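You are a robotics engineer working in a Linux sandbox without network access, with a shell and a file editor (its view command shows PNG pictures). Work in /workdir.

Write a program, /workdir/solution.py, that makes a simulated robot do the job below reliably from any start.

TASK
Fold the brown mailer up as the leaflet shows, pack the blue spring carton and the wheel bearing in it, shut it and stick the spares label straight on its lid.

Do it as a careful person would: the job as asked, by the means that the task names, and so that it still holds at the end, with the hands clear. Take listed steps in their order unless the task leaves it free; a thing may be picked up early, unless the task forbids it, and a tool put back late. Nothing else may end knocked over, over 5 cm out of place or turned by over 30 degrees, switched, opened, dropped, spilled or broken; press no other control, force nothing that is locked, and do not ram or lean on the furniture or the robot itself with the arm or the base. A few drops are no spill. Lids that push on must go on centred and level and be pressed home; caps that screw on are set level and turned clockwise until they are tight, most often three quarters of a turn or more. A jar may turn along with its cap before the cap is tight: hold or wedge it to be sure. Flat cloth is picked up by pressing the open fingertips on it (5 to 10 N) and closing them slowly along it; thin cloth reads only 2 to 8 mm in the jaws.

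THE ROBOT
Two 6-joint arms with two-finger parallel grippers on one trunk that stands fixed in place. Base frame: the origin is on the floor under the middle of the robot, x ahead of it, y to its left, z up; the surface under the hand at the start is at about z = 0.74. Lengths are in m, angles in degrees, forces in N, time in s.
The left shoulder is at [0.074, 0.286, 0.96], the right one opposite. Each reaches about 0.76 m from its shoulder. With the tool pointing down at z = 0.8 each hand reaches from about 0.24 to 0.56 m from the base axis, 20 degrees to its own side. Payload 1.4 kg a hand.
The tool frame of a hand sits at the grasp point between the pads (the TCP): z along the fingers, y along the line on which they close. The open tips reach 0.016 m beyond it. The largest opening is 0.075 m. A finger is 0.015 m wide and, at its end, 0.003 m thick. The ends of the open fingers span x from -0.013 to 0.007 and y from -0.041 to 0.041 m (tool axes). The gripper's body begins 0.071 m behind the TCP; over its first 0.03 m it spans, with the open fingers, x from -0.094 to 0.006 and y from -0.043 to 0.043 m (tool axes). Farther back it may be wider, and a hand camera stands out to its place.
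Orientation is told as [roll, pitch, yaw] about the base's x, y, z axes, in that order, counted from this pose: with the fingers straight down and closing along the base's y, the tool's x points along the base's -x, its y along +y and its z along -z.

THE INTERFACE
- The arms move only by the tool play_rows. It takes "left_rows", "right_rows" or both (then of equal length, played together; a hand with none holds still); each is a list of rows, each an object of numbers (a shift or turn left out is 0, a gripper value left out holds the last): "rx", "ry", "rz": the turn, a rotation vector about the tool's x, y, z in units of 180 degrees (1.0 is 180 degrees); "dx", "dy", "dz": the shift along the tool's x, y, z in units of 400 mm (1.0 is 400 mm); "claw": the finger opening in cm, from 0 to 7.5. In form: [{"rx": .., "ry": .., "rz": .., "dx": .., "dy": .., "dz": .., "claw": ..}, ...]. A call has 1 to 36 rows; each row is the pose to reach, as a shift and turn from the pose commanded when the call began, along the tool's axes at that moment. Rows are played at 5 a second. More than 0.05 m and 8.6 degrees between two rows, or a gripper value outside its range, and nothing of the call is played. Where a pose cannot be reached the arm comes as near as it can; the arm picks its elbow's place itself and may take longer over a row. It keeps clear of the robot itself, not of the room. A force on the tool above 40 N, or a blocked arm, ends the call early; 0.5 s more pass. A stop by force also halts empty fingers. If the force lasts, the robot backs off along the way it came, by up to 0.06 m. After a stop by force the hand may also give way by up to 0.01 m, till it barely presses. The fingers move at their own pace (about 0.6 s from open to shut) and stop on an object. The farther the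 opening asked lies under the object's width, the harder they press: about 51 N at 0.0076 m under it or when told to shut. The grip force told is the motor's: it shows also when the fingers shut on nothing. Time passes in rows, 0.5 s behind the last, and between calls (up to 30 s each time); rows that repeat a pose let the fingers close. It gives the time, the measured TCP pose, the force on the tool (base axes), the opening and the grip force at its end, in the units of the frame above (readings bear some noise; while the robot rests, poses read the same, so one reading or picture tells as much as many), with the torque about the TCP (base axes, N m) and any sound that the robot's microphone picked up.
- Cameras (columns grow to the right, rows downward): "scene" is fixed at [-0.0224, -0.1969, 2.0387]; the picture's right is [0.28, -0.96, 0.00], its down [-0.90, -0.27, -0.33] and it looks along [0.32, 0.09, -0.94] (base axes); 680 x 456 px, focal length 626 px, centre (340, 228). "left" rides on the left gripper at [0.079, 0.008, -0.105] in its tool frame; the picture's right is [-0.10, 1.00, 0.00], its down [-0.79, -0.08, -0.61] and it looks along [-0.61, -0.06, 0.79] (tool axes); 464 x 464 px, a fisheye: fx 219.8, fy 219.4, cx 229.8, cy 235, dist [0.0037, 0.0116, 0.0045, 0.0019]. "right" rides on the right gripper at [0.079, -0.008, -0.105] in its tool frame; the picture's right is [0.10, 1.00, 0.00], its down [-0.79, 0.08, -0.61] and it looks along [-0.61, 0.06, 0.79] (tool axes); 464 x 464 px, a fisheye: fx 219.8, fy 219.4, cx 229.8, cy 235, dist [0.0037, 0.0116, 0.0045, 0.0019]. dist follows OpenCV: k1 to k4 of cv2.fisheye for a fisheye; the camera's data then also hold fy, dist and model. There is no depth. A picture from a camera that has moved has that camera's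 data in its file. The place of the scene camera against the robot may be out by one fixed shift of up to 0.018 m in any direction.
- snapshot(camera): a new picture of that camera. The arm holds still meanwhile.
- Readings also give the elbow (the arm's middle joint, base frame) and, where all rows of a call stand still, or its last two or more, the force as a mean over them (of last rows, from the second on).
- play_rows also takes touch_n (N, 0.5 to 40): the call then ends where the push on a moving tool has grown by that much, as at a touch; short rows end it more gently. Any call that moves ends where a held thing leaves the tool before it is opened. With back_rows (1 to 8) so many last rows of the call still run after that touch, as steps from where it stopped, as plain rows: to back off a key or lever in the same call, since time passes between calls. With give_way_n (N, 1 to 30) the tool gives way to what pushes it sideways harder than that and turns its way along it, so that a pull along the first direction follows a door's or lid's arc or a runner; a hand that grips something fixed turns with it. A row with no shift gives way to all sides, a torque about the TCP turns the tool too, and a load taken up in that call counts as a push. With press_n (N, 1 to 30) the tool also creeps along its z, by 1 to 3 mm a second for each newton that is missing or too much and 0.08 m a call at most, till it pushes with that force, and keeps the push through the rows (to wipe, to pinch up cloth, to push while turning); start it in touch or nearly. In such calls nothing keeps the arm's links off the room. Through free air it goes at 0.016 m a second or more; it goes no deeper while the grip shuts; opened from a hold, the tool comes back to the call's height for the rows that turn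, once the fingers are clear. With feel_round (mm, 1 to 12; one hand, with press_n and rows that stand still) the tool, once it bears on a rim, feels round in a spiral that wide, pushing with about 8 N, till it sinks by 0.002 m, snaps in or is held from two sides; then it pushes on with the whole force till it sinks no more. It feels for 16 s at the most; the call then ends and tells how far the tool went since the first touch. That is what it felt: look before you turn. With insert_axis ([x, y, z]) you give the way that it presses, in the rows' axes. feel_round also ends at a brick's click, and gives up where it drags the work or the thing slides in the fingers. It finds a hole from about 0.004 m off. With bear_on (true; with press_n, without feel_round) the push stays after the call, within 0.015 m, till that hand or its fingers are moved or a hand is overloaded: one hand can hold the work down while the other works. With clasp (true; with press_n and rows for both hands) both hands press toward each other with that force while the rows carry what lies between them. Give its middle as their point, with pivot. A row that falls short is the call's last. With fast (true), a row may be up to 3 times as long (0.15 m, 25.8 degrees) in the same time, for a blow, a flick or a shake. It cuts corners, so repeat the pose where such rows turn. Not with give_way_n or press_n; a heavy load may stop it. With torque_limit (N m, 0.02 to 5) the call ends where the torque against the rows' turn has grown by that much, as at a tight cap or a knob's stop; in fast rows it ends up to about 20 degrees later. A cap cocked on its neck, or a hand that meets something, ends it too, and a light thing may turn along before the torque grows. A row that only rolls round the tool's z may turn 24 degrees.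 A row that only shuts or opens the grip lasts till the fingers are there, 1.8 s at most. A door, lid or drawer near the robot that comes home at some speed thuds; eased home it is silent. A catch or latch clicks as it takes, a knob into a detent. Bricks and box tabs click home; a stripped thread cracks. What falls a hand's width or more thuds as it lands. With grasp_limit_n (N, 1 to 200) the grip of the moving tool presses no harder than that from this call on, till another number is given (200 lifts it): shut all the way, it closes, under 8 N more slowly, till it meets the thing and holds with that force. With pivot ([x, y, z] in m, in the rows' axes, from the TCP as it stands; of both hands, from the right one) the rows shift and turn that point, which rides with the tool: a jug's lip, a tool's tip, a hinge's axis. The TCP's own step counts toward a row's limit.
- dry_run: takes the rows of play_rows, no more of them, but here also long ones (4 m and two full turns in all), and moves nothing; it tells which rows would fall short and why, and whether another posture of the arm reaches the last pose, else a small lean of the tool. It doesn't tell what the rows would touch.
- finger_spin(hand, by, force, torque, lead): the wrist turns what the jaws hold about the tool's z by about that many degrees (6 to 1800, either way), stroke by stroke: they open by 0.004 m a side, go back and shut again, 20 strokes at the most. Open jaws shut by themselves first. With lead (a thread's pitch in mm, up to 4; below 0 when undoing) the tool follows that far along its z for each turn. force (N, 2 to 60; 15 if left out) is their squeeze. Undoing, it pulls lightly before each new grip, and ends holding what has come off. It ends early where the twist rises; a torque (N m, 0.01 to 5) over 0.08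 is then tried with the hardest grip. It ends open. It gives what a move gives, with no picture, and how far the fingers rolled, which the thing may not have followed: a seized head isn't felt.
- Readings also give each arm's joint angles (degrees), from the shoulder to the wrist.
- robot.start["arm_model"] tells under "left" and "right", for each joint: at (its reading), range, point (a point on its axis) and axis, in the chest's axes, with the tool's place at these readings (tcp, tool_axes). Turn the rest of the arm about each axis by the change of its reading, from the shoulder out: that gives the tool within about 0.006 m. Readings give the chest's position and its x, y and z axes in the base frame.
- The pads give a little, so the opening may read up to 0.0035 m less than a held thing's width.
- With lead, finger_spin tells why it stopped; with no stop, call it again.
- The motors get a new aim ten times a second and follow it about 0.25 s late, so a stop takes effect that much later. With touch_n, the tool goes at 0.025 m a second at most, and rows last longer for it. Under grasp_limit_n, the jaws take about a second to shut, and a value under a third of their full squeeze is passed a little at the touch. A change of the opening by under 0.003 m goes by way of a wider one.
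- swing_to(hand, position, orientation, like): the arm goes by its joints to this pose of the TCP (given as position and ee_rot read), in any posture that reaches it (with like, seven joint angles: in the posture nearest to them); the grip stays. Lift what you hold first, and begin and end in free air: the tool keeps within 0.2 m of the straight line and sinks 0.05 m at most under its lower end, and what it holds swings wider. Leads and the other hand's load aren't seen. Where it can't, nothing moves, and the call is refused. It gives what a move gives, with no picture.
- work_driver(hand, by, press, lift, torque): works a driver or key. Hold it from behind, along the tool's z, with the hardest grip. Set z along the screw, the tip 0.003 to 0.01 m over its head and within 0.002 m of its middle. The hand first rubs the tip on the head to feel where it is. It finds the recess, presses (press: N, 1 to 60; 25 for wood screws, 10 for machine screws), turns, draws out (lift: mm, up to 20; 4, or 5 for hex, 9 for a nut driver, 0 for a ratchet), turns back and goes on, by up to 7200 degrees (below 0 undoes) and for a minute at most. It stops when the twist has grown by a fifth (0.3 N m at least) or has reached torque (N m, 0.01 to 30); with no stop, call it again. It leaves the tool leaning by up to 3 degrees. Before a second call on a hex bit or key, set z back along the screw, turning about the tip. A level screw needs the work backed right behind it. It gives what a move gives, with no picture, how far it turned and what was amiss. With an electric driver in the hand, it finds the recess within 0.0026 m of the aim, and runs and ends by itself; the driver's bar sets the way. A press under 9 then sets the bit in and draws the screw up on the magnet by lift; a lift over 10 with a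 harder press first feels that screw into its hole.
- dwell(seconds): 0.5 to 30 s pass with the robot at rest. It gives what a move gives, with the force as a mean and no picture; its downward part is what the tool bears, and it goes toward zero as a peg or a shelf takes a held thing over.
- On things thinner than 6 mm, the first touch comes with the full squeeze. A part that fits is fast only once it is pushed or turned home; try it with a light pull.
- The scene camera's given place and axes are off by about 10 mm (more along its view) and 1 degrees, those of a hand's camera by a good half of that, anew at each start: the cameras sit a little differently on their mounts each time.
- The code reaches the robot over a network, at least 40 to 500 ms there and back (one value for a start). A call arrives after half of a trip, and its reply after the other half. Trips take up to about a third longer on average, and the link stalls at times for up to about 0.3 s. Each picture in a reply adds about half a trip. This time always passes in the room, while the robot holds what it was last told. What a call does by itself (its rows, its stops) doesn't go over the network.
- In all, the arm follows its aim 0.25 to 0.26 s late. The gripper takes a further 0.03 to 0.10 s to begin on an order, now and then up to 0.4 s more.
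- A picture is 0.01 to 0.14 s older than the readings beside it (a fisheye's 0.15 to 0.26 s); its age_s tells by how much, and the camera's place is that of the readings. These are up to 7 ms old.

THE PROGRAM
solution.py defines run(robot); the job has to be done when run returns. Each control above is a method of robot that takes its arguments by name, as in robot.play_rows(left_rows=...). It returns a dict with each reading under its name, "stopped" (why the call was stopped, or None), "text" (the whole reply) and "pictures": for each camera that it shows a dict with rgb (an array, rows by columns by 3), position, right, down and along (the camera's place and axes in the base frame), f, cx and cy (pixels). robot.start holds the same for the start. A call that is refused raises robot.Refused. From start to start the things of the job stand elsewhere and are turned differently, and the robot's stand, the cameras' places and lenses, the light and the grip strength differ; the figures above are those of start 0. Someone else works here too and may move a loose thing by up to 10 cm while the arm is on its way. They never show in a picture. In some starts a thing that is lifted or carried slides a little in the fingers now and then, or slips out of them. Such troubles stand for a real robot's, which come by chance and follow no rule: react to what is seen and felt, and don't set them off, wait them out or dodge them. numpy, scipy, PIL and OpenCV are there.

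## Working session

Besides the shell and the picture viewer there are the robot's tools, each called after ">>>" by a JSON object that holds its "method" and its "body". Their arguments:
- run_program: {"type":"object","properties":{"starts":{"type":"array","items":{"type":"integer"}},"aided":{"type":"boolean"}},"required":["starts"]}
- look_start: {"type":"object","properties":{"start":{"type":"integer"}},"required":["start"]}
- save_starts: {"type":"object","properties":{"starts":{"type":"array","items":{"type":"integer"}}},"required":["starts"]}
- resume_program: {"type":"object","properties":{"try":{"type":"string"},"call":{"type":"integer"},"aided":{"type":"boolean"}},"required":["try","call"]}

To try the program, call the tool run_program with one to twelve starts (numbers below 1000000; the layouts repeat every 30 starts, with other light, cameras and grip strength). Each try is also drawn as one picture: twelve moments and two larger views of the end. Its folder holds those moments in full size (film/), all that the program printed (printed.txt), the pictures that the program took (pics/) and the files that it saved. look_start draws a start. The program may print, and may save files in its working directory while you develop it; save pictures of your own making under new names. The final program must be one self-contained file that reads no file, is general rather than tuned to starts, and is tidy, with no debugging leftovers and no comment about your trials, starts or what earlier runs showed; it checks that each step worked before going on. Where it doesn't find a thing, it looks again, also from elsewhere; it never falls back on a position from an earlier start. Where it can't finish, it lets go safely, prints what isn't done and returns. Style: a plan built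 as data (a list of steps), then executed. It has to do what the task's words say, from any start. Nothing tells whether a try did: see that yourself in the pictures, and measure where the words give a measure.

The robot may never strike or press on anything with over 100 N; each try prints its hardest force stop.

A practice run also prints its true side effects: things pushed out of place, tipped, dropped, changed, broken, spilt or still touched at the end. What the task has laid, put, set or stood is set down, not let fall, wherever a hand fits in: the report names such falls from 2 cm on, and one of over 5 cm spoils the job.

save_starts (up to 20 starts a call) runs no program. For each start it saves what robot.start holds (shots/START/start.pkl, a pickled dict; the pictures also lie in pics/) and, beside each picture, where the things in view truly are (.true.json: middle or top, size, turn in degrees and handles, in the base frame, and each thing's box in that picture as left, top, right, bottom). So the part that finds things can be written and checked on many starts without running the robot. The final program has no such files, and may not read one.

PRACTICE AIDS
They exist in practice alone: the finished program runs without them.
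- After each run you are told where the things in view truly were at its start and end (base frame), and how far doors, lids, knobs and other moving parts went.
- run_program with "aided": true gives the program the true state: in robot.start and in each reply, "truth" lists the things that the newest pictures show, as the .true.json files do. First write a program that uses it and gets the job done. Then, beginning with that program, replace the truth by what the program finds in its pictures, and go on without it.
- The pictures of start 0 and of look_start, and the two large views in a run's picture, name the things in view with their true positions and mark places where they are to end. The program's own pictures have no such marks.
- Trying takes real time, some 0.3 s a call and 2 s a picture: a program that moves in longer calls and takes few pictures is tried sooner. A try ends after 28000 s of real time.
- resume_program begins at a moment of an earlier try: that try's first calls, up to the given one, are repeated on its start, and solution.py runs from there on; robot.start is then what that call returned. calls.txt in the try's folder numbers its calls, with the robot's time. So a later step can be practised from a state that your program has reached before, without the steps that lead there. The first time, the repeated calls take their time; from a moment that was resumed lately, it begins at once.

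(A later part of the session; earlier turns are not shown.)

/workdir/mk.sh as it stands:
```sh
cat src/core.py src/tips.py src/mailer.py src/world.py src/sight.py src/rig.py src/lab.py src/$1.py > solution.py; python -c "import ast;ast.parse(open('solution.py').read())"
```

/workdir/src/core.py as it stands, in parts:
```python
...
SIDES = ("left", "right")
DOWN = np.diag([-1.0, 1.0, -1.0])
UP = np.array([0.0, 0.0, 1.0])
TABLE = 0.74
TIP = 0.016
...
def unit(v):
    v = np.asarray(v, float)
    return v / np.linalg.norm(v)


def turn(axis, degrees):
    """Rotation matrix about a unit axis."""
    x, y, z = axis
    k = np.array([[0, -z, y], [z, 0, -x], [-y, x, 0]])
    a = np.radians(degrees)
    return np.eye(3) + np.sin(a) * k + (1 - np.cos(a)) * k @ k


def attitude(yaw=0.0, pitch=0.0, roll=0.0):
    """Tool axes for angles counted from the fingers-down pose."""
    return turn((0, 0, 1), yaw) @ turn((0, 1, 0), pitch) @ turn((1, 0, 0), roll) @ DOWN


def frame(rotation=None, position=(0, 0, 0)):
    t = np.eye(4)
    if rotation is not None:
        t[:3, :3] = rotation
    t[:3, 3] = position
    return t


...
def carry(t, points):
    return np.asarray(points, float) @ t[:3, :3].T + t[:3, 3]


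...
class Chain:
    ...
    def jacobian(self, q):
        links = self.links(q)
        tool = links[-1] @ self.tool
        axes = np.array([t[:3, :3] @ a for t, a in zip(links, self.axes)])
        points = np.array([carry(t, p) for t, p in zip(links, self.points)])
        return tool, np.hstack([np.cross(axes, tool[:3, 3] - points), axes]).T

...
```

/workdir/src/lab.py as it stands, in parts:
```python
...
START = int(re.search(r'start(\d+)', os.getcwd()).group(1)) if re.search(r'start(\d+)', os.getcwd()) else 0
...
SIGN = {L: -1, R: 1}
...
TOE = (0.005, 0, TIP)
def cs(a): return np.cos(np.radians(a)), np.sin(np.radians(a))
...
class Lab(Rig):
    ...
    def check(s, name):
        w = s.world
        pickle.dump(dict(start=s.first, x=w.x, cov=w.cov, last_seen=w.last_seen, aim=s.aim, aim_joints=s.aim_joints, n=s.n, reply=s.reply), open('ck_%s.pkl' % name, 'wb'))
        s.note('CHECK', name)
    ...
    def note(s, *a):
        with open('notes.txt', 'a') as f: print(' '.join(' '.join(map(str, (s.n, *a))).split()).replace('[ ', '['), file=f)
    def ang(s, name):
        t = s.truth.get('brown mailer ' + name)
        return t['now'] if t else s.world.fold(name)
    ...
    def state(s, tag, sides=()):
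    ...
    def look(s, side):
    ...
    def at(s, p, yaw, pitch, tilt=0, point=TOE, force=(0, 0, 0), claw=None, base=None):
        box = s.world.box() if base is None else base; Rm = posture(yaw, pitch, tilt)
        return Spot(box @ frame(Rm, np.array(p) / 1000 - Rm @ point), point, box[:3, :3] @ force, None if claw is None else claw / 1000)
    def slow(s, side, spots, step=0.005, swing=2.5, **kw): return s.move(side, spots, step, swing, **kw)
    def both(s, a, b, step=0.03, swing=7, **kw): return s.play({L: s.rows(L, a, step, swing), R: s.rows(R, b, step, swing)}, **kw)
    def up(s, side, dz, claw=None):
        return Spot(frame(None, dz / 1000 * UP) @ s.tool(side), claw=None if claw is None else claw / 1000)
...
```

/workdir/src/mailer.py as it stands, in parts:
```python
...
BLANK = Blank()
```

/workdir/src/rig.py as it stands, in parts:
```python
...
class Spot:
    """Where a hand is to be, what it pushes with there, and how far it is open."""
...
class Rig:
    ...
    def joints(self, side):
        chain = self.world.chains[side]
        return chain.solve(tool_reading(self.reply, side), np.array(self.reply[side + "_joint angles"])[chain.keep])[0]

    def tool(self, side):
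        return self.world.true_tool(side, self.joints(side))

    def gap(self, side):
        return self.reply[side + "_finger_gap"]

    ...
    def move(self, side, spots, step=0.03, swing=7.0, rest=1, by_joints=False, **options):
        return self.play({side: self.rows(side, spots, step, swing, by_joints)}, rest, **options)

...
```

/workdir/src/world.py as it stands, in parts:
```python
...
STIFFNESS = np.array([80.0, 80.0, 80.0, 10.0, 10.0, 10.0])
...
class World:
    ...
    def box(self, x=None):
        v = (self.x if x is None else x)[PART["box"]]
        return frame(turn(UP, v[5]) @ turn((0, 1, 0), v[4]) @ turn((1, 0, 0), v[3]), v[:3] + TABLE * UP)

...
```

View /workdir/runs/008_start7/film.png

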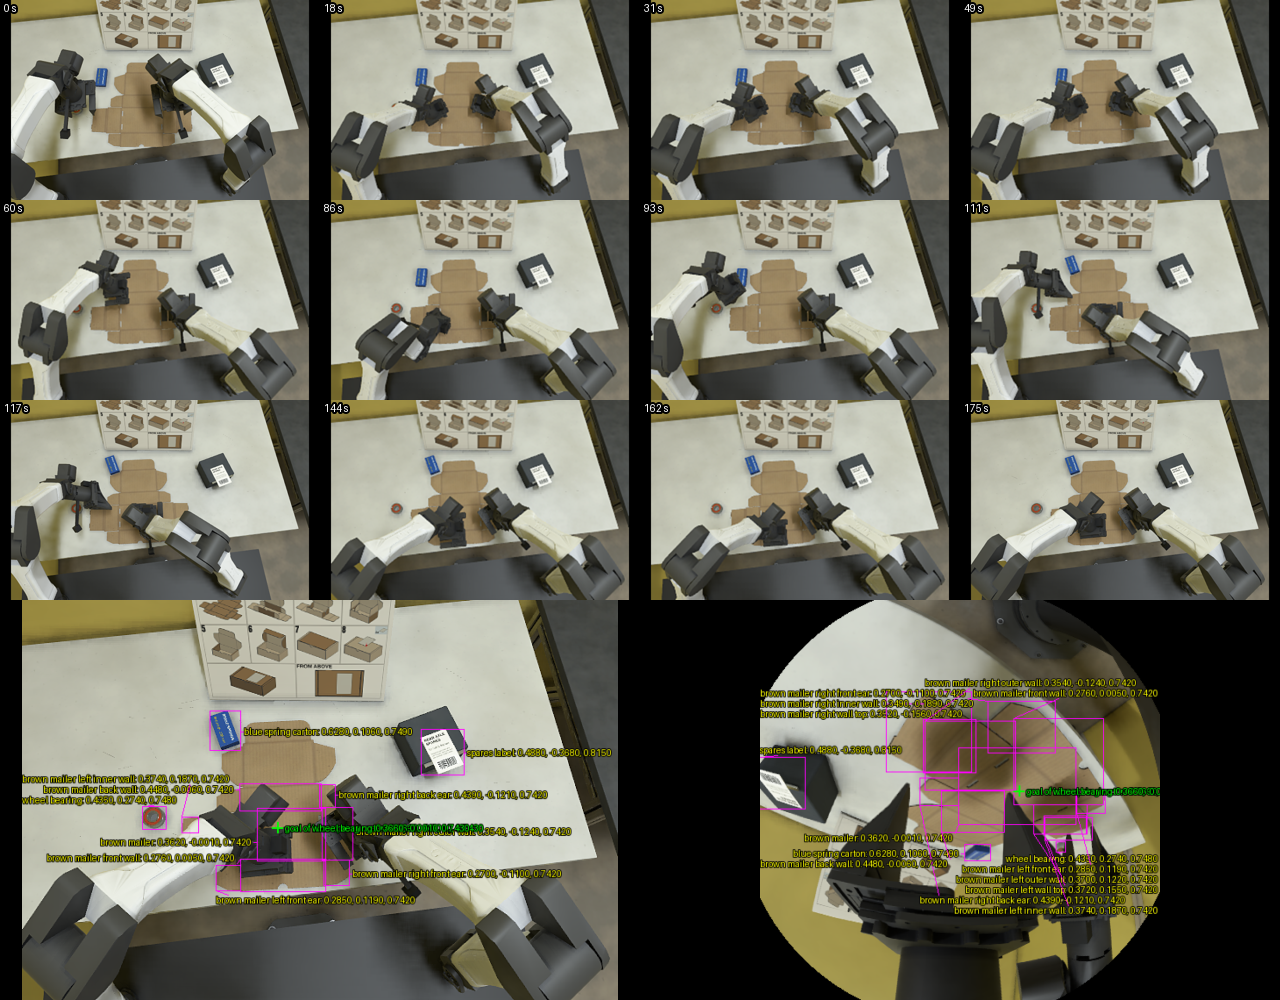

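```bash
cd /workdir
cat >> src/lab.py <<'E'
class Fail(Exception): pass
class Site:
    """u outward from a crease, v along it away from the robot, z up (mm)."""
    def __init__(s, x, side, name, origin=None):
        k = BLANK.index[name]; s.x, s.side, s.g = x, side, -SIGN[side]
        left = s.g * BLANK.runs[k]; s.local = frame(np.c_[np.cross(left, UP), left, UP], BLANK.pivots[k] * (1, 1, 0) if origin is None else origin)
    def __call__(s, u, v, z, lean=0, pitch=-20, yaw=0, finger=0, gap=0, force=(0, 0, 0), claw=None, toe=0.004, depth=TIP):
        F = s.x.world.box() @ s.local; g = s.g
        Rm = turn(UP, g * yaw) @ turn((1, 0, 0), -g * lean) @ turn((0, 1, 0), pitch) @ DOWN
        point = np.array([toe, g * finger * gap / 2000, depth])
        return Spot(F @ frame(Rm, np.array([v, g * u, z]) / 1000 - Rm @ point), point, F[:3, :3] @ (force[1], g * force[0], force[2]), None if claw is None else claw / 1000)
def prise(x, S, v, edge, rolls, tag, press=26, squeeze=20, name=None):
    side = S.side; inner = edge + 6 - 74
    def sp(dz, roll, g, f=0, claw=None): return S(inner, v, 3 + dz, -roll, -15, 0, -1, g, (0, 0, -f), claw)
    x.move(side, [sp(70, -3, 74, claw=74), sp(12, -3, 74)], rest=2); x.look(side)
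    x.slow(side, [sp(0, -3, 74), sp(0, -3, 74, press)], step=.006, tag=tag + ' down')
    x.move(side, [sp(0, -3, 70, press, 0)], rest=3, grasp_limit_n=squeeze, tag=tag + ' shut')
    for roll in rolls:
        x.slow(side, [sp(0, roll, x.gap(side) * 1000, np.interp(roll, (8, 30, 50), (press, 14, 9)))], step=.01, swing=3, rest=0, tag=tag + ' roll%d' % roll)
        if x.gap(side) < 0.03: x.move(side, [x.up(side, 60, 74)]); raise Fail(tag)
    return sp
def force_of(x, side, point=TOE):
    ch = x.world.chains[side]; q = x.joints(side); T, J = ch.jacobian(q); tau = np.radians(x.aim_joints[side] - q) * STIFFNESS
    A = J[:3].T + np.cross(J[3:].T, T[:3, :3] @ point); W = 1 / np.array([.4, .6, .5, .08, .06, .06])
    return (x.world.box()[:3, :3].T @ np.linalg.lstsq(A * W[:, None], tau * W, rcond=None)[0]).round(1)
def run(robot):
    x = Lab(robot, RESUME(START) if 'RESUME' in globals() else None)
    try: job(x)
    except Fail as e: x.note('FAIL', e)
    x.look('scene')
E
cat > src/x6.py <<'E'
def friction(x):
    w=x.world
    def spot(side,p,f,claw=0.0):
        Rm=attitude(70*SIGN[side],-27,0); return Spot(frame(Rm,np.array(p)-Rm@TOE),TOE,f,claw)
    c=carry(w.box(),(0,0.04,0.003))
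    x.move(L,[spot(L,c+UP*.06,(0,0,0)),spot(L,c+UP*.012,(0,0,0))],rest=2); x.look(L)
    x.slow(L,[spot(L,c,(0,0,-12))],tag='press')
    for f in (4,6,8,10,12):
        x.slow(L,[spot(L,c,(-f,0,-12))],tag='drag%d'%f); x.note(force_of(x,L))
    x.slow(L,[Spot(x.tool(L))],step=.01); x.move(L,[x.up(L,60)],tag='up')
    for mu,press,spin in ((0.5,6,30),(0.8,6,-30),(0.65,3,30)):
        c0=carry(w.box(),(0,0.015,0))
        def sp(side,t,z,f,m=0):
            r=turn(UP,spin*(t-.5))@np.array([0,-SIGN[side]*0.1,0]); p=c0+r; p[2]=TABLE+z
            return spot(side,p,m*f*np.sign(spin)*unit(np.cross(UP,r))-f*UP)
        x.both(*[[sp(k,0,0.06,0),sp(k,0,0.015,0)] for k in SIDES],rest=2); x.look(L); x.look(R)
        x.both(*[[sp(k,0,0.003,press)] for k in SIDES],step=0.005,swing=2.5,tag='press')
        x.both(*[[sp(k,t,0.003,press,mu) for t in np.linspace(0,1,7)] for k in SIDES],step=0.01,tag='slid %g %g'%(mu,press)); x.note(force_of(x,L),force_of(x,R))
        x.both(*[[Spot(x.tool(k)),x.up(k,40)] for k in SIDES],step=0.015,tag='up')
    # slot grasp
    sl=lambda z,g,f=0:x.at((-87.3,0,z),-90,-27,0,TOE,(0,0,-f),g)
    x.move(R,[x.at((200,0,100),60,-27,0)]); x.move(L,[sl(60,60),sl(12,60)],rest=2); x.look(L); x.slow(L,[sl(8,60)]); x.look(L)
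    x.slow(L,[sl(1,60,6)],tag='slot down'); x.look(L)
    x.move(L,[sl(1,0,6)],rest=4,grasp_limit_n=15,tag='slot shut')
    x.slow(L,[sl(1,0,0),x.at((-87.3,0,3),-70,-27,0)],tag='slot turn')
    x.slow(L,[x.up(L,25)],tag='slot lift'); x.move(L,[x.up(L,-20,60),x.up(L,40)])
def job(x):
    if START%30==7: return friction(x)
    V=START//30; w=x.world
    S=Site(x,L,'tuck flap')
    sp=prise(x,S,0,54,(10,25,40),'flap')
    x.slow(L,[sp(0,25,74,4,74),S(60,0,4,10,-15,0,1,74),S(85,0,6,25,-15,0,1,74),S(85,0,70,35,-15,0,1,74)],step=.02,swing=6,tag='open')
    B=Site(x,L,'back wall')
    hold=lambda z,f=0:B(-85,0,z,0,-38,80,force=(0,0,-f),claw=74)
    x.both([B(245,0,70,45,-10,claw=0),B(245,0,70,45,-10),B(235,0,9,45,-10)],[x.up(R,20),hold(90),hold(14)],rest=2); x.look(L); x.look(R)
    x.slow(R,[hold(3),hold(3,15)],tag='hold'); x.check('lifted')
    def stick(th,r,f=2.5,lean=None):
        c,s=cs(th); return B(r*c,0,1.5+r*s,np.interp(th,(0,30),(45,58)),-10,force=(-f*s,0,f*c))
    rr=lambda th:np.interp(th,(0,35,80),(200,185,120))
    x.move(L,[stick(1.5,205,0)],step=.01,tag='under')
    for ths in ((4,8),(14,20,26,32),(38,44,50,56,62),(68,74,80,86,92)):
        x.move(L,[stick(t,rr(t),2) for t in ths],step=.02,tag='th%d'%ths[-1]); x.note(force_of(x,L))
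    if x.ang('back wall')<50: raise Fail('back')
    x.look(L); x.look('scene')
    for th in (106,113,120,127):
        x.move(L,[stick(th-8,120,3),stick(th,120,3)],step=.015,tag=str(th)); x.note(force_of(x,L))
        x.move(L,[stick(th-20,120,0),stick(th-38,120,0)],step=.02,tag='rel')
        if x.ang('back wall')>84: break
    x.reply=x.robot.dwell(seconds=5); x.state('dwell')
    x.both([B(150,0,160,20,-20,claw=74)],[hold(3),hold(80),B(-170,0,110,0,-25,30)],step=.02,rest=2,tag='free'); x.look(R); x.look(L); x.check('back')
    F=Site(x,R,'front wall')
    sp=prise(x,F,-35,59,(10,24),'front')
    for k in range(4):
        x.slow(R,[sp(0,12,74,8,74),sp(0,0,74,18)],step=.015,swing=6,tag='level')
        x.move(R,[sp(0,0,50,18,0)],rest=4,grasp_limit_n=15,tag='shut')
        for _ in range(2): x.slow(R,[sp(0,0,x.gap(R)*1000,18)],step=.01,tag='follow')
        if x.gap(R)<0.025: break
        for roll in (12,22): x.slow(R,[sp(0,roll,x.gap(R)*1000,14)],step=.01,swing=4,rest=0,tag='roll%d'%roll)
    x.look(R)
    for roll in (10,17):
        x.slow(R,[F(0,-35,6,-roll,-15,force=(0,0,-6),claw=0)],step=.01,swing=4,grasp_limit_n=40,tag='over%d'%roll)
    x.slow(R,[F(0,-35,8,0,-15,claw=35),F(0,-35,90,0,-15)],step=.015,swing=6,rest=2,tag='off')
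    x.look(L); x.look(R); x.check('front')
E
sh mk.sh x6
```

```text
(no output)
```

>>> {"method": "run_program", "body": {"starts": [7,5], "aided": true}}

```text
start 7: the program ran to its end; ended at 70 s after 40 calls; force stops 0; side effects: none; picture: runs/009_start7/film.png
truly, at the start (base frame, m): brown mailer middle [0.351, -0.006, 0.741], turned -97.0 degrees; blue spring carton middle [0.571, 0.159, 0.749], turned 171.0 degrees; brown mailer inside top [0.355, -0.006, 0.743], turned -97.0 degrees; wheel bearing middle [0.435, 0.274, 0.748], turned -52.0 degrees; spares label middle [0.488, -0.368, 0.815], turned -75.0 degrees; brown mailer right outer wall middle [0.336, -0.128, 0.741], turned to -0.0 degrees (shut 90.0, open 0.0); brown mailer left inner wall middle [0.374, 0.181, 0.741], turned to 0.0 degrees (shut 90.0, open 0.0); brown mailer right wall top middle [0.332, -0.161, 0.741], turned to 0.0 degrees (shut 90.0, open 0.0); brown mailer left wall top middle [0.37, 0.149, 0.741], turned to 0.0 degrees (shut 90.0, open 0.0); brown mailer right front ear middle [0.253, -0.11, 0.741], turned to -0.0 degrees (shut 90.0, open 0.0); brown mailer right inner wall middle [0.328, -0.193, 0.741], turned to 0.0 degrees (shut 90.0, open 0.0); brown mailer left outer wall middle [0.366, 0.116, 0.741], turned to -0.0 degrees (shut 90.0, open 0.0); brown mailer left front ear middle [0.281, 0.118, 0.741], turned to -0.0 degrees (shut 90.0, open 0.0); brown mailer right back ear middle [0.421, -0.13, 0.741], turned to 0.0 degrees (shut 90.0, open 0.0); brown mailer left back ear middle [0.449, 0.098, 0.741], turned to 0.0 degrees (shut 90.0, open 0.0); brown mailer front wall middle [0.266, 0.004, 0.741], turned to 0.0 degrees (shut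 90.0, open 0.0)
truly, at the end (base frame, m): brown mailer middle [0.322, -0.007, 0.742], turned -84.0 degrees; blue spring carton middle [0.572, 0.159, 0.749], turned 171.0 degrees; brown mailer inside top [0.326, -0.006, 0.743], turned -84.0 degrees; wheel bearing middle [0.435, 0.274, 0.748], turned -52.0 degrees; spares label middle [0.488, -0.368, 0.815], turned -75.0 degrees; brown mailer left outer wall middle [0.309, 0.115, 0.742], turned to 0.0 degrees (shut 90.0, open 0.0); brown mailer left wall top middle [0.306, 0.148, 0.742], turned to 0.1 degrees (shut 90.0, open 0.0); brown mailer left front ear middle [0.226, 0.098, 0.742], turned to 0.1 degrees (shut 90.0, open 0.0); brown mailer right inner wall middle [0.342, -0.194, 0.742], turned to 0.1 degrees (shut 90.0, open 0.0); brown mailer right wall top middle [0.339, -0.162, 0.742], turned to 0.2 degrees (shut 90.0, open 0.0); brown mailer left inner wall middle [0.302, 0.18, 0.742], turned to 0.1 degrees (shut 90.0, open 0.0); brown mailer left back ear middle [0.394, 0.116, 0.742], turned to 0.1 degrees (shut 90.0, open 0.0); brown mailer right outer wall middle [0.335, -0.129, 0.741], turned to -0.0 degrees (shut 90.0, open 0.0); brown mailer front wall middle [0.237, -0.016, 0.742], turned to 0.2 degrees (shut 90.0, open 0.0); brown mailer back wall middle [0.408, 0.002, 0.742], turned to 0.0 degrees (shut 90.0, open 0.0); brown mailer right front ear middle [0.25, -0.13, 0.742], turned to 0.1 degrees (shut 90.0, open 0.0)
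truly, parts that move: brown mailer right outer wall turns from 90 (shut) to 0 (open) degrees: -0 at the start, -0 to 0.1 on the way, -0 at the end; brown mailer left inner wall turns from 90 (shut) to 0 (open) degrees: 0 at the start, 0 to 0.1 on the way, 0.1 at the end; brown mailer right wall top turns from 90 (shut) to 0 (open) degrees: 0 at the start, 0 to 0.3 on the way, 0.2 at the end; brown mailer left wall top turns from 90 (shut) to 0 (open) degrees: 0 at the start, 0 to 0.1 on the way, 0.1 at the end; brown mailer right front ear turns from 90 (shut) to 0 (open) degrees: -0 at the start, -0 to 0.1 on the way, 0.1 at the end; brown mailer right inner wall turns from 90 (shut) to 0 (open) degrees: 0 at the start, 0 to 0.1 on the way, 0.1 at the end; brown mailer left outer wall turns from 90 (shut) to 0 (open) degrees: -0 at the start, -0 to 0.5 on the way, 0 at the end; brown mailer left front ear turns from 90 (shut) to 0 (open) degrees: -0 at the start, -0 to 0.1 on the way, 0.1 at the end

start 5: the program ran to its end; ended at 107 s after 48 calls; force stops 2, the hardest at 40 N; side effects: none; picture: runs/009_start5/film.png
truly, at the start (base frame, m): brown mailer middle [0.385, 0.005, 0.741], turned 9.0 degrees; blue spring carton middle [0.534, 0.252, 0.749], turned 119.0 degrees; brown mailer inside top [0.384, 0.008, 0.743], turned 9.0 degrees; wheel bearing middle [0.501, 0.423, 0.748], turned -44.0 degrees; spares label middle [0.414, -0.232, 0.815], turned -107.0 degrees; brown mailer left front ear middle [0.285, -0.097, 0.741], turned to -0.0 degrees (shut 90.0, open 0.0); brown mailer left outer wall middle [0.263, -0.015, 0.741], turned to -0.0 degrees (shut 90.0, open 0.0); brown mailer left wall top middle [0.231,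 -0.02, 0.741], turned to -0.0 degrees (shut 90.0, open 0.0); brown mailer left inner wall middle [0.199, -0.025, 0.741], turned to -0.0 degrees (shut 90.0, open 0.0); brown mailer front wall middle [0.398, -0.08, 0.741], turned to 0.0 degrees (shut 90.0, open 0.0); brown mailer left back ear middle [0.258, 0.07, 0.741], turned to 0.0 degrees (shut 90.0, open 0.0); label feeder middle [0.45, -0.243, 0.777], turned -107.0 degrees; brown mailer back wall middle [0.371, 0.09, 0.741], turned to -0.0 degrees (shut 90.0, open 0.0); brown mailer tuck flap middle [0.345, 0.253, 0.741], turned to -0.0 degrees (shut 90.0, open 0.0); brown mailer right front ear middle [0.511, -0.061, 0.741], turned to -0.0 degrees (shut 90.0, open 0.0); brown mailer left lid wing middle [0.255, 0.157, 0.741], turned to 0.0 degrees (shut 90.0, open 0.0)
truly, at the end (base frame, m): brown mailer middle [0.398, -0.035, 0.742], turned 1.0 degrees; blue spring carton middle [0.534, 0.252, 0.749], turned 119.0 degrees; brown mailer inside top [0.398, -0.031, 0.743], turned 1.0 degrees; wheel bearing middle [0.501, 0.423, 0.748], turned -44.0 degrees; spares label middle [0.414, -0.232, 0.815], turned -107.0 degrees; brown mailer tuck flap middle [0.396, 0.11, 0.906], turned to 0.9 degrees (shut 90.0, open 0.0); brown mailer front wall middle [0.399, -0.121, 0.742], turned to -0.0 degrees (shut 90.0, open 0.0); brown mailer left front ear middle [0.284, -0.121, 0.742], turned to 0.6 degrees (shut 90.0, open 0.0); brown mailer lid middle [0.396, 0.085, 0.83], turned to 34.4 degrees (shut 90.0, open 0.0); brown mailer left outer wall middle [0.275, -0.037, 0.742], turned to 0.0 degrees (shut 90.0, open 0.0); brown mailer left lid wing middle [0.293, 0.084, 0.83], turned to 0.2 degrees (shut 90.0, open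 0.0); brown mailer left wall top middle [0.242, -0.037, 0.742], turned to -0.0 degrees (shut 90.0, open 0.0); brown mailer right lid wing middle [0.5, 0.086, 0.83], turned to 0.2 degrees (shut 90.0, open 0.0); label feeder middle [0.45, -0.244, 0.777], turned -107.0 degrees; brown mailer back wall middle [0.397, 0.045, 0.76], turned to 37.4 degrees (shut 90.0, open 0.0); brown mailer right front ear middle [0.513, -0.119, 0.742], turned to 0.1 degrees (shut 90.0, open 0.0)
truly, parts that move: brown mailer left front ear turns from 90 (shut) to 0 (open) degrees: -0 at the start, -0 to 0.6 on the way, 0.6 at the end; brown mailer left outer wall turns from 90 (shut) to 0 (open) degrees: -0 at the start, -0 to 0.3 on the way, 0 at the end; brown mailer left wall top turns from 90 (shut) to 0 (open) degrees: -0 at the start, -0 to -0 on the way, -0 at the end; brown mailer left inner wall turns from 90 (shut) to 0 (open) degrees: -0 at the start, -0 to -0 on the way, -0 at the end; brown mailer front wall turns from 90 (shut) to 0 (open) degrees: 0 at the start, 0 to 2 on the way, -0 at the end; brown mailer left back ear turns from 90 (shut) to 0 (open) degrees: 0 at the start, 0 to 0.1 on the way, 0.1 at the end; brown mailer back wall turns from 90 (shut) to 0 (open) degrees: -0 at the start, -0 to 80.8 on the way, 37.4 at the end; brown mailer tuck flap turns from 90 (shut) to 0 (open) degrees: -0 at the start, -8.2 to 45.8 on the way, 0.9 at the end
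```

```bash
cd /workdir; ls; ls src; wc -l src/*.py; cat runs/009_start7/notes.txt; echo ------; cat runs/009_start5/notes.txt
```

```text
geo.py
lg.py
mk.sh
pics
runs
shots
solution.py
src
start0
t_cal.py
t_cal2.py
t_ekf.py
t_kp.py
t_lay.py
t_rect.py
t_tip.py
t_ws.py
v
core.py
exp.py
flat0.py
lab.py
mailer.py
rig.py
rig0.py
sight.py
tips.py
world.py
x0.py
x1.py
x2.py
x3.py
x4.py
x5.py
x6.py
  188 src/core.py
   64 src/exp.py
   54 src/flat0.py
  155 src/lab.py
  100 src/mailer.py
   91 src/rig.py
   50 src/rig0.py
   94 src/sight.py
   46 src/tips.py
  136 src/world.py
   51 src/x0.py
   28 src/x1.py
   28 src/x2.py
   54 src/x3.py
   74 src/x4.py
   41 src/x5.py
   63 src/x6.py
 1317 total
2 look l 146 189 [-4 4 -3]
3 press L[-11 32 1]g0/45F[-1 -2 14] box 351 -6 -97
4 drag4 L[-11 29 0]g0/45F[-2 4 13]
4 [2.3 -3. -14. ]
5 drag6 L[-11 28 0]g0/44F[-2 5 14]
5 [2.3 -4.9 -13.7]
6 drag8 L[-10 26 0]g0/45F[-2 5 14] box 347 -7 -97
6 [2.7 -5.8 -15.1]
7 drag10 L[-11 21 -1]g0/45F[-3 6 15] box 340 -8 -97
7 [2.5 -6.9 -15.6]
8 drag12 L[-11 17 -1]g0/44F[-2 7 16] box 330 -9 -97
8 [2.2 -7.6 -16.5]
10 up L[-10 22 62]g0/44F[0 0 -1]
12 look l 169 251 [2 1 1]
13 look r 168 265 [2 4 -1]
14 press L[-103 21 2]g0/45F[0 -2 10] R[107 -4 4]g0/42F[0 -1 9]
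15 slid 0.5 6 L[-98 2 3]g0/44F[0 3 8] R[108 9 4]g0/42F[1 -3 8] box 336 -8 -81
15 [1.3 -3.1 -7.1] [-1.6 4.6 -9.4]
16 up L[-101 1 40]g0/45F[0 0 -1] R[109 6 41]g0/42F[1 1 -1]
18 look l 204 267 [-1 0 0]
19 look r 145 256 [1 -1 0]
20 press L[-108 -2 2]g0/44F[-2 -1 8] R[105 15 3]g0/42F[2 -4 9]
21 slid 0.8 6 L[-99 66 5]g0/44F[1 -1 0] R[103 3 3]g0/42F[-1 4 6] box 324 0 -96
21 [0.1 -0. -0.6] [-1.4 -3.2 -9. ]
22 up L[-100 65 42]g0/44F[1 -1 0] R[105 2 39]g0/42F[0 0 0]
24 look l 172 255 [0 0 0]
25 look r 158 260 [1 0 0]
26 press L[-103 24 3]g0/44F[-1 -1 6] R[105 -3 4]g0/41F[3 -2 7]
27 slid 0.65 3 L[-99 5 4]g0/44F[2 4 2] R[98 38 4]g0/42F[0 -1 1] box 320 -4 -84
27 [0.4 -1.8 -3.7] [-0.3 1.1 -2.4]
28 up L[-102 4 41]g0/44F[0 0 -1] R[99 35 41]g0/42F[-1 0 -1]
31 look l 150 234 [-1 1 0]
33 look l 147 233 [0 0 0]
34 slot down L[-93 -4 2]g60/0F[-2 -1 9]
35 look l 149 232 [0 0 0]
36 slot shut L[-91 1 2]g39/0F[-1 0 8]
37 slot turn L[-91 -2 4]g0/0F[0 0 4] box 322 -7 -84
38 slot lift L[-92 -5 26]g0/0F[1 2 -1]
------
2 look l 117 158 [3 2 -1]
3 flap down L[-7 252 -2]g75/0F[-1 -1 24] box 384 5 9
4 flap shut L[-6 247 -2]g67/18F[0 0 24] box 384 8 9
5 flap roll10 L[-4 247 7]g57/12F[1 3 19] tf=15
6 flap roll25 L[-2 246 13]g47/16F[0 7 14] tf=30
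7 flap roll40 L[-3 244 20]g41/18F[0 2 16] tf=46 box 383 1 9
8 open L[-2 286 90]g74/0F[0 -1 -1] tf=19 box 383 -7 9
10 look l 151 188 [1 -3 1]
11 look r 190 257 [-1 -15 -6]
12 hold R[-1 -51 1]g75/0F[-1 5 22]
12 CHECK lifted
13 under L[1 266 4]g0/38F[2 2 -2]
14 th8 L[4 257 28]g0/39F[1 3 0] l=4 tf=32
14 [-0.1 -3.5 0. ]
15 th32 L[-2 220 100]g0/39F[1 3 -1] fw=2 bw=16 l=13 tf=28 tilt2
15 [0.3 -4.4 -0.3]
16 th62 L[-1 123 153]g0/39F[3 5 4] bw=50 l=25 tf=21 box 386 -13 7
16 [0.5 -4.1 -5.2]
17 th92 L[-1 49 130]g0/38F[0 2 2] bw=52 l=67
17 [-0. -1.5 -1.5]
18 look l 32 124 [1 2 -1]
20 106 L[0 25 124]g0/38F[-1 5 3] bw=63 tf=4
20 [0.3 -6.3 -3.8]
21 rel L[2 101 114]g0/38F[0 0 -1] bw=41 l=52 tf=14
22 113 L[1 21 118]g0/38F[-2 11 6] bw=78 tf=-5 box 386 -15 6
22 [1.4 -14.2 -7.1]
23 rel L[0 89 120]g0/38F[1 0 0] bw=50 l=47 tf=5
24 120 L[-1 22 117]g0/39F[-6 24 13] bw=81 tf=-8 box 389 -19 3
24 [3.8 -23. -12.1]
25 rel L[1 74 119]g0/39F[1 0 0] bw=57 l=49 tf=1
26 127 L[0 24 114]g0/39F[-3 24 13] bw=80 tf=-8 box 395 -31 2
26 [4.5 -28. -14.9]
27 rel L[1 59 121]g0/39F[1 0 0] bw=64 tf=1
28 dwell
29 free L[-2 231 156]g74/0F[0 0 -1] R[-7 -89 108]g75/0F[-1 0 -1] bw=41 l=36 box 398 -54 3
30 look r 119 237 [1 2 -3]
31 look l 48 134 [-2 -1 1]
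31 CHECK back
32 !! stopped in the force on the tool passed its limit at 40 N (the readings are from after the
33 look r 94 166 [1 0 1]
34 front down R[-50 -97 2]g74/0F[-7 12 30]
35 !! stopped in the force on the tool passed its limit at 40 N (the readings are from after the
35 front shut R[-46 -103 6]g60/0F[-5 6 28] fw=0
36 front roll10 R[-53 -98 3]g60/0F[1 -2 28]
37 front roll24 R[-49 -93 12]g59/0F[-1 -4 20]
38 level R[-50 -111 2]g74/0F[-6 10 25] box 397 -44 2
39 shut R[-53 -82 -2]g20/0F[0 -2 24] bw=38 box 397 -47 2
40 follow R[-51 -73 -2]g0/21F[1 0 22]
41 follow R[-51 -71 -2]g0/22F[0 -3 24] l=35
42 look r 63 160 [4 -4 3]
43 over10 R[-47 -72 3]g0/21F[0 -2 8]
44 over17 R[-47 -71 3]g0/22F[0 -2 9]
45 off R[-41 -76 76]g35/0F[0 1 -1] box 398 -35 1
46 look l 61 129 [-1 1 0]
47 look r 114 189 [-1 0 0]
47 CHECK front
```

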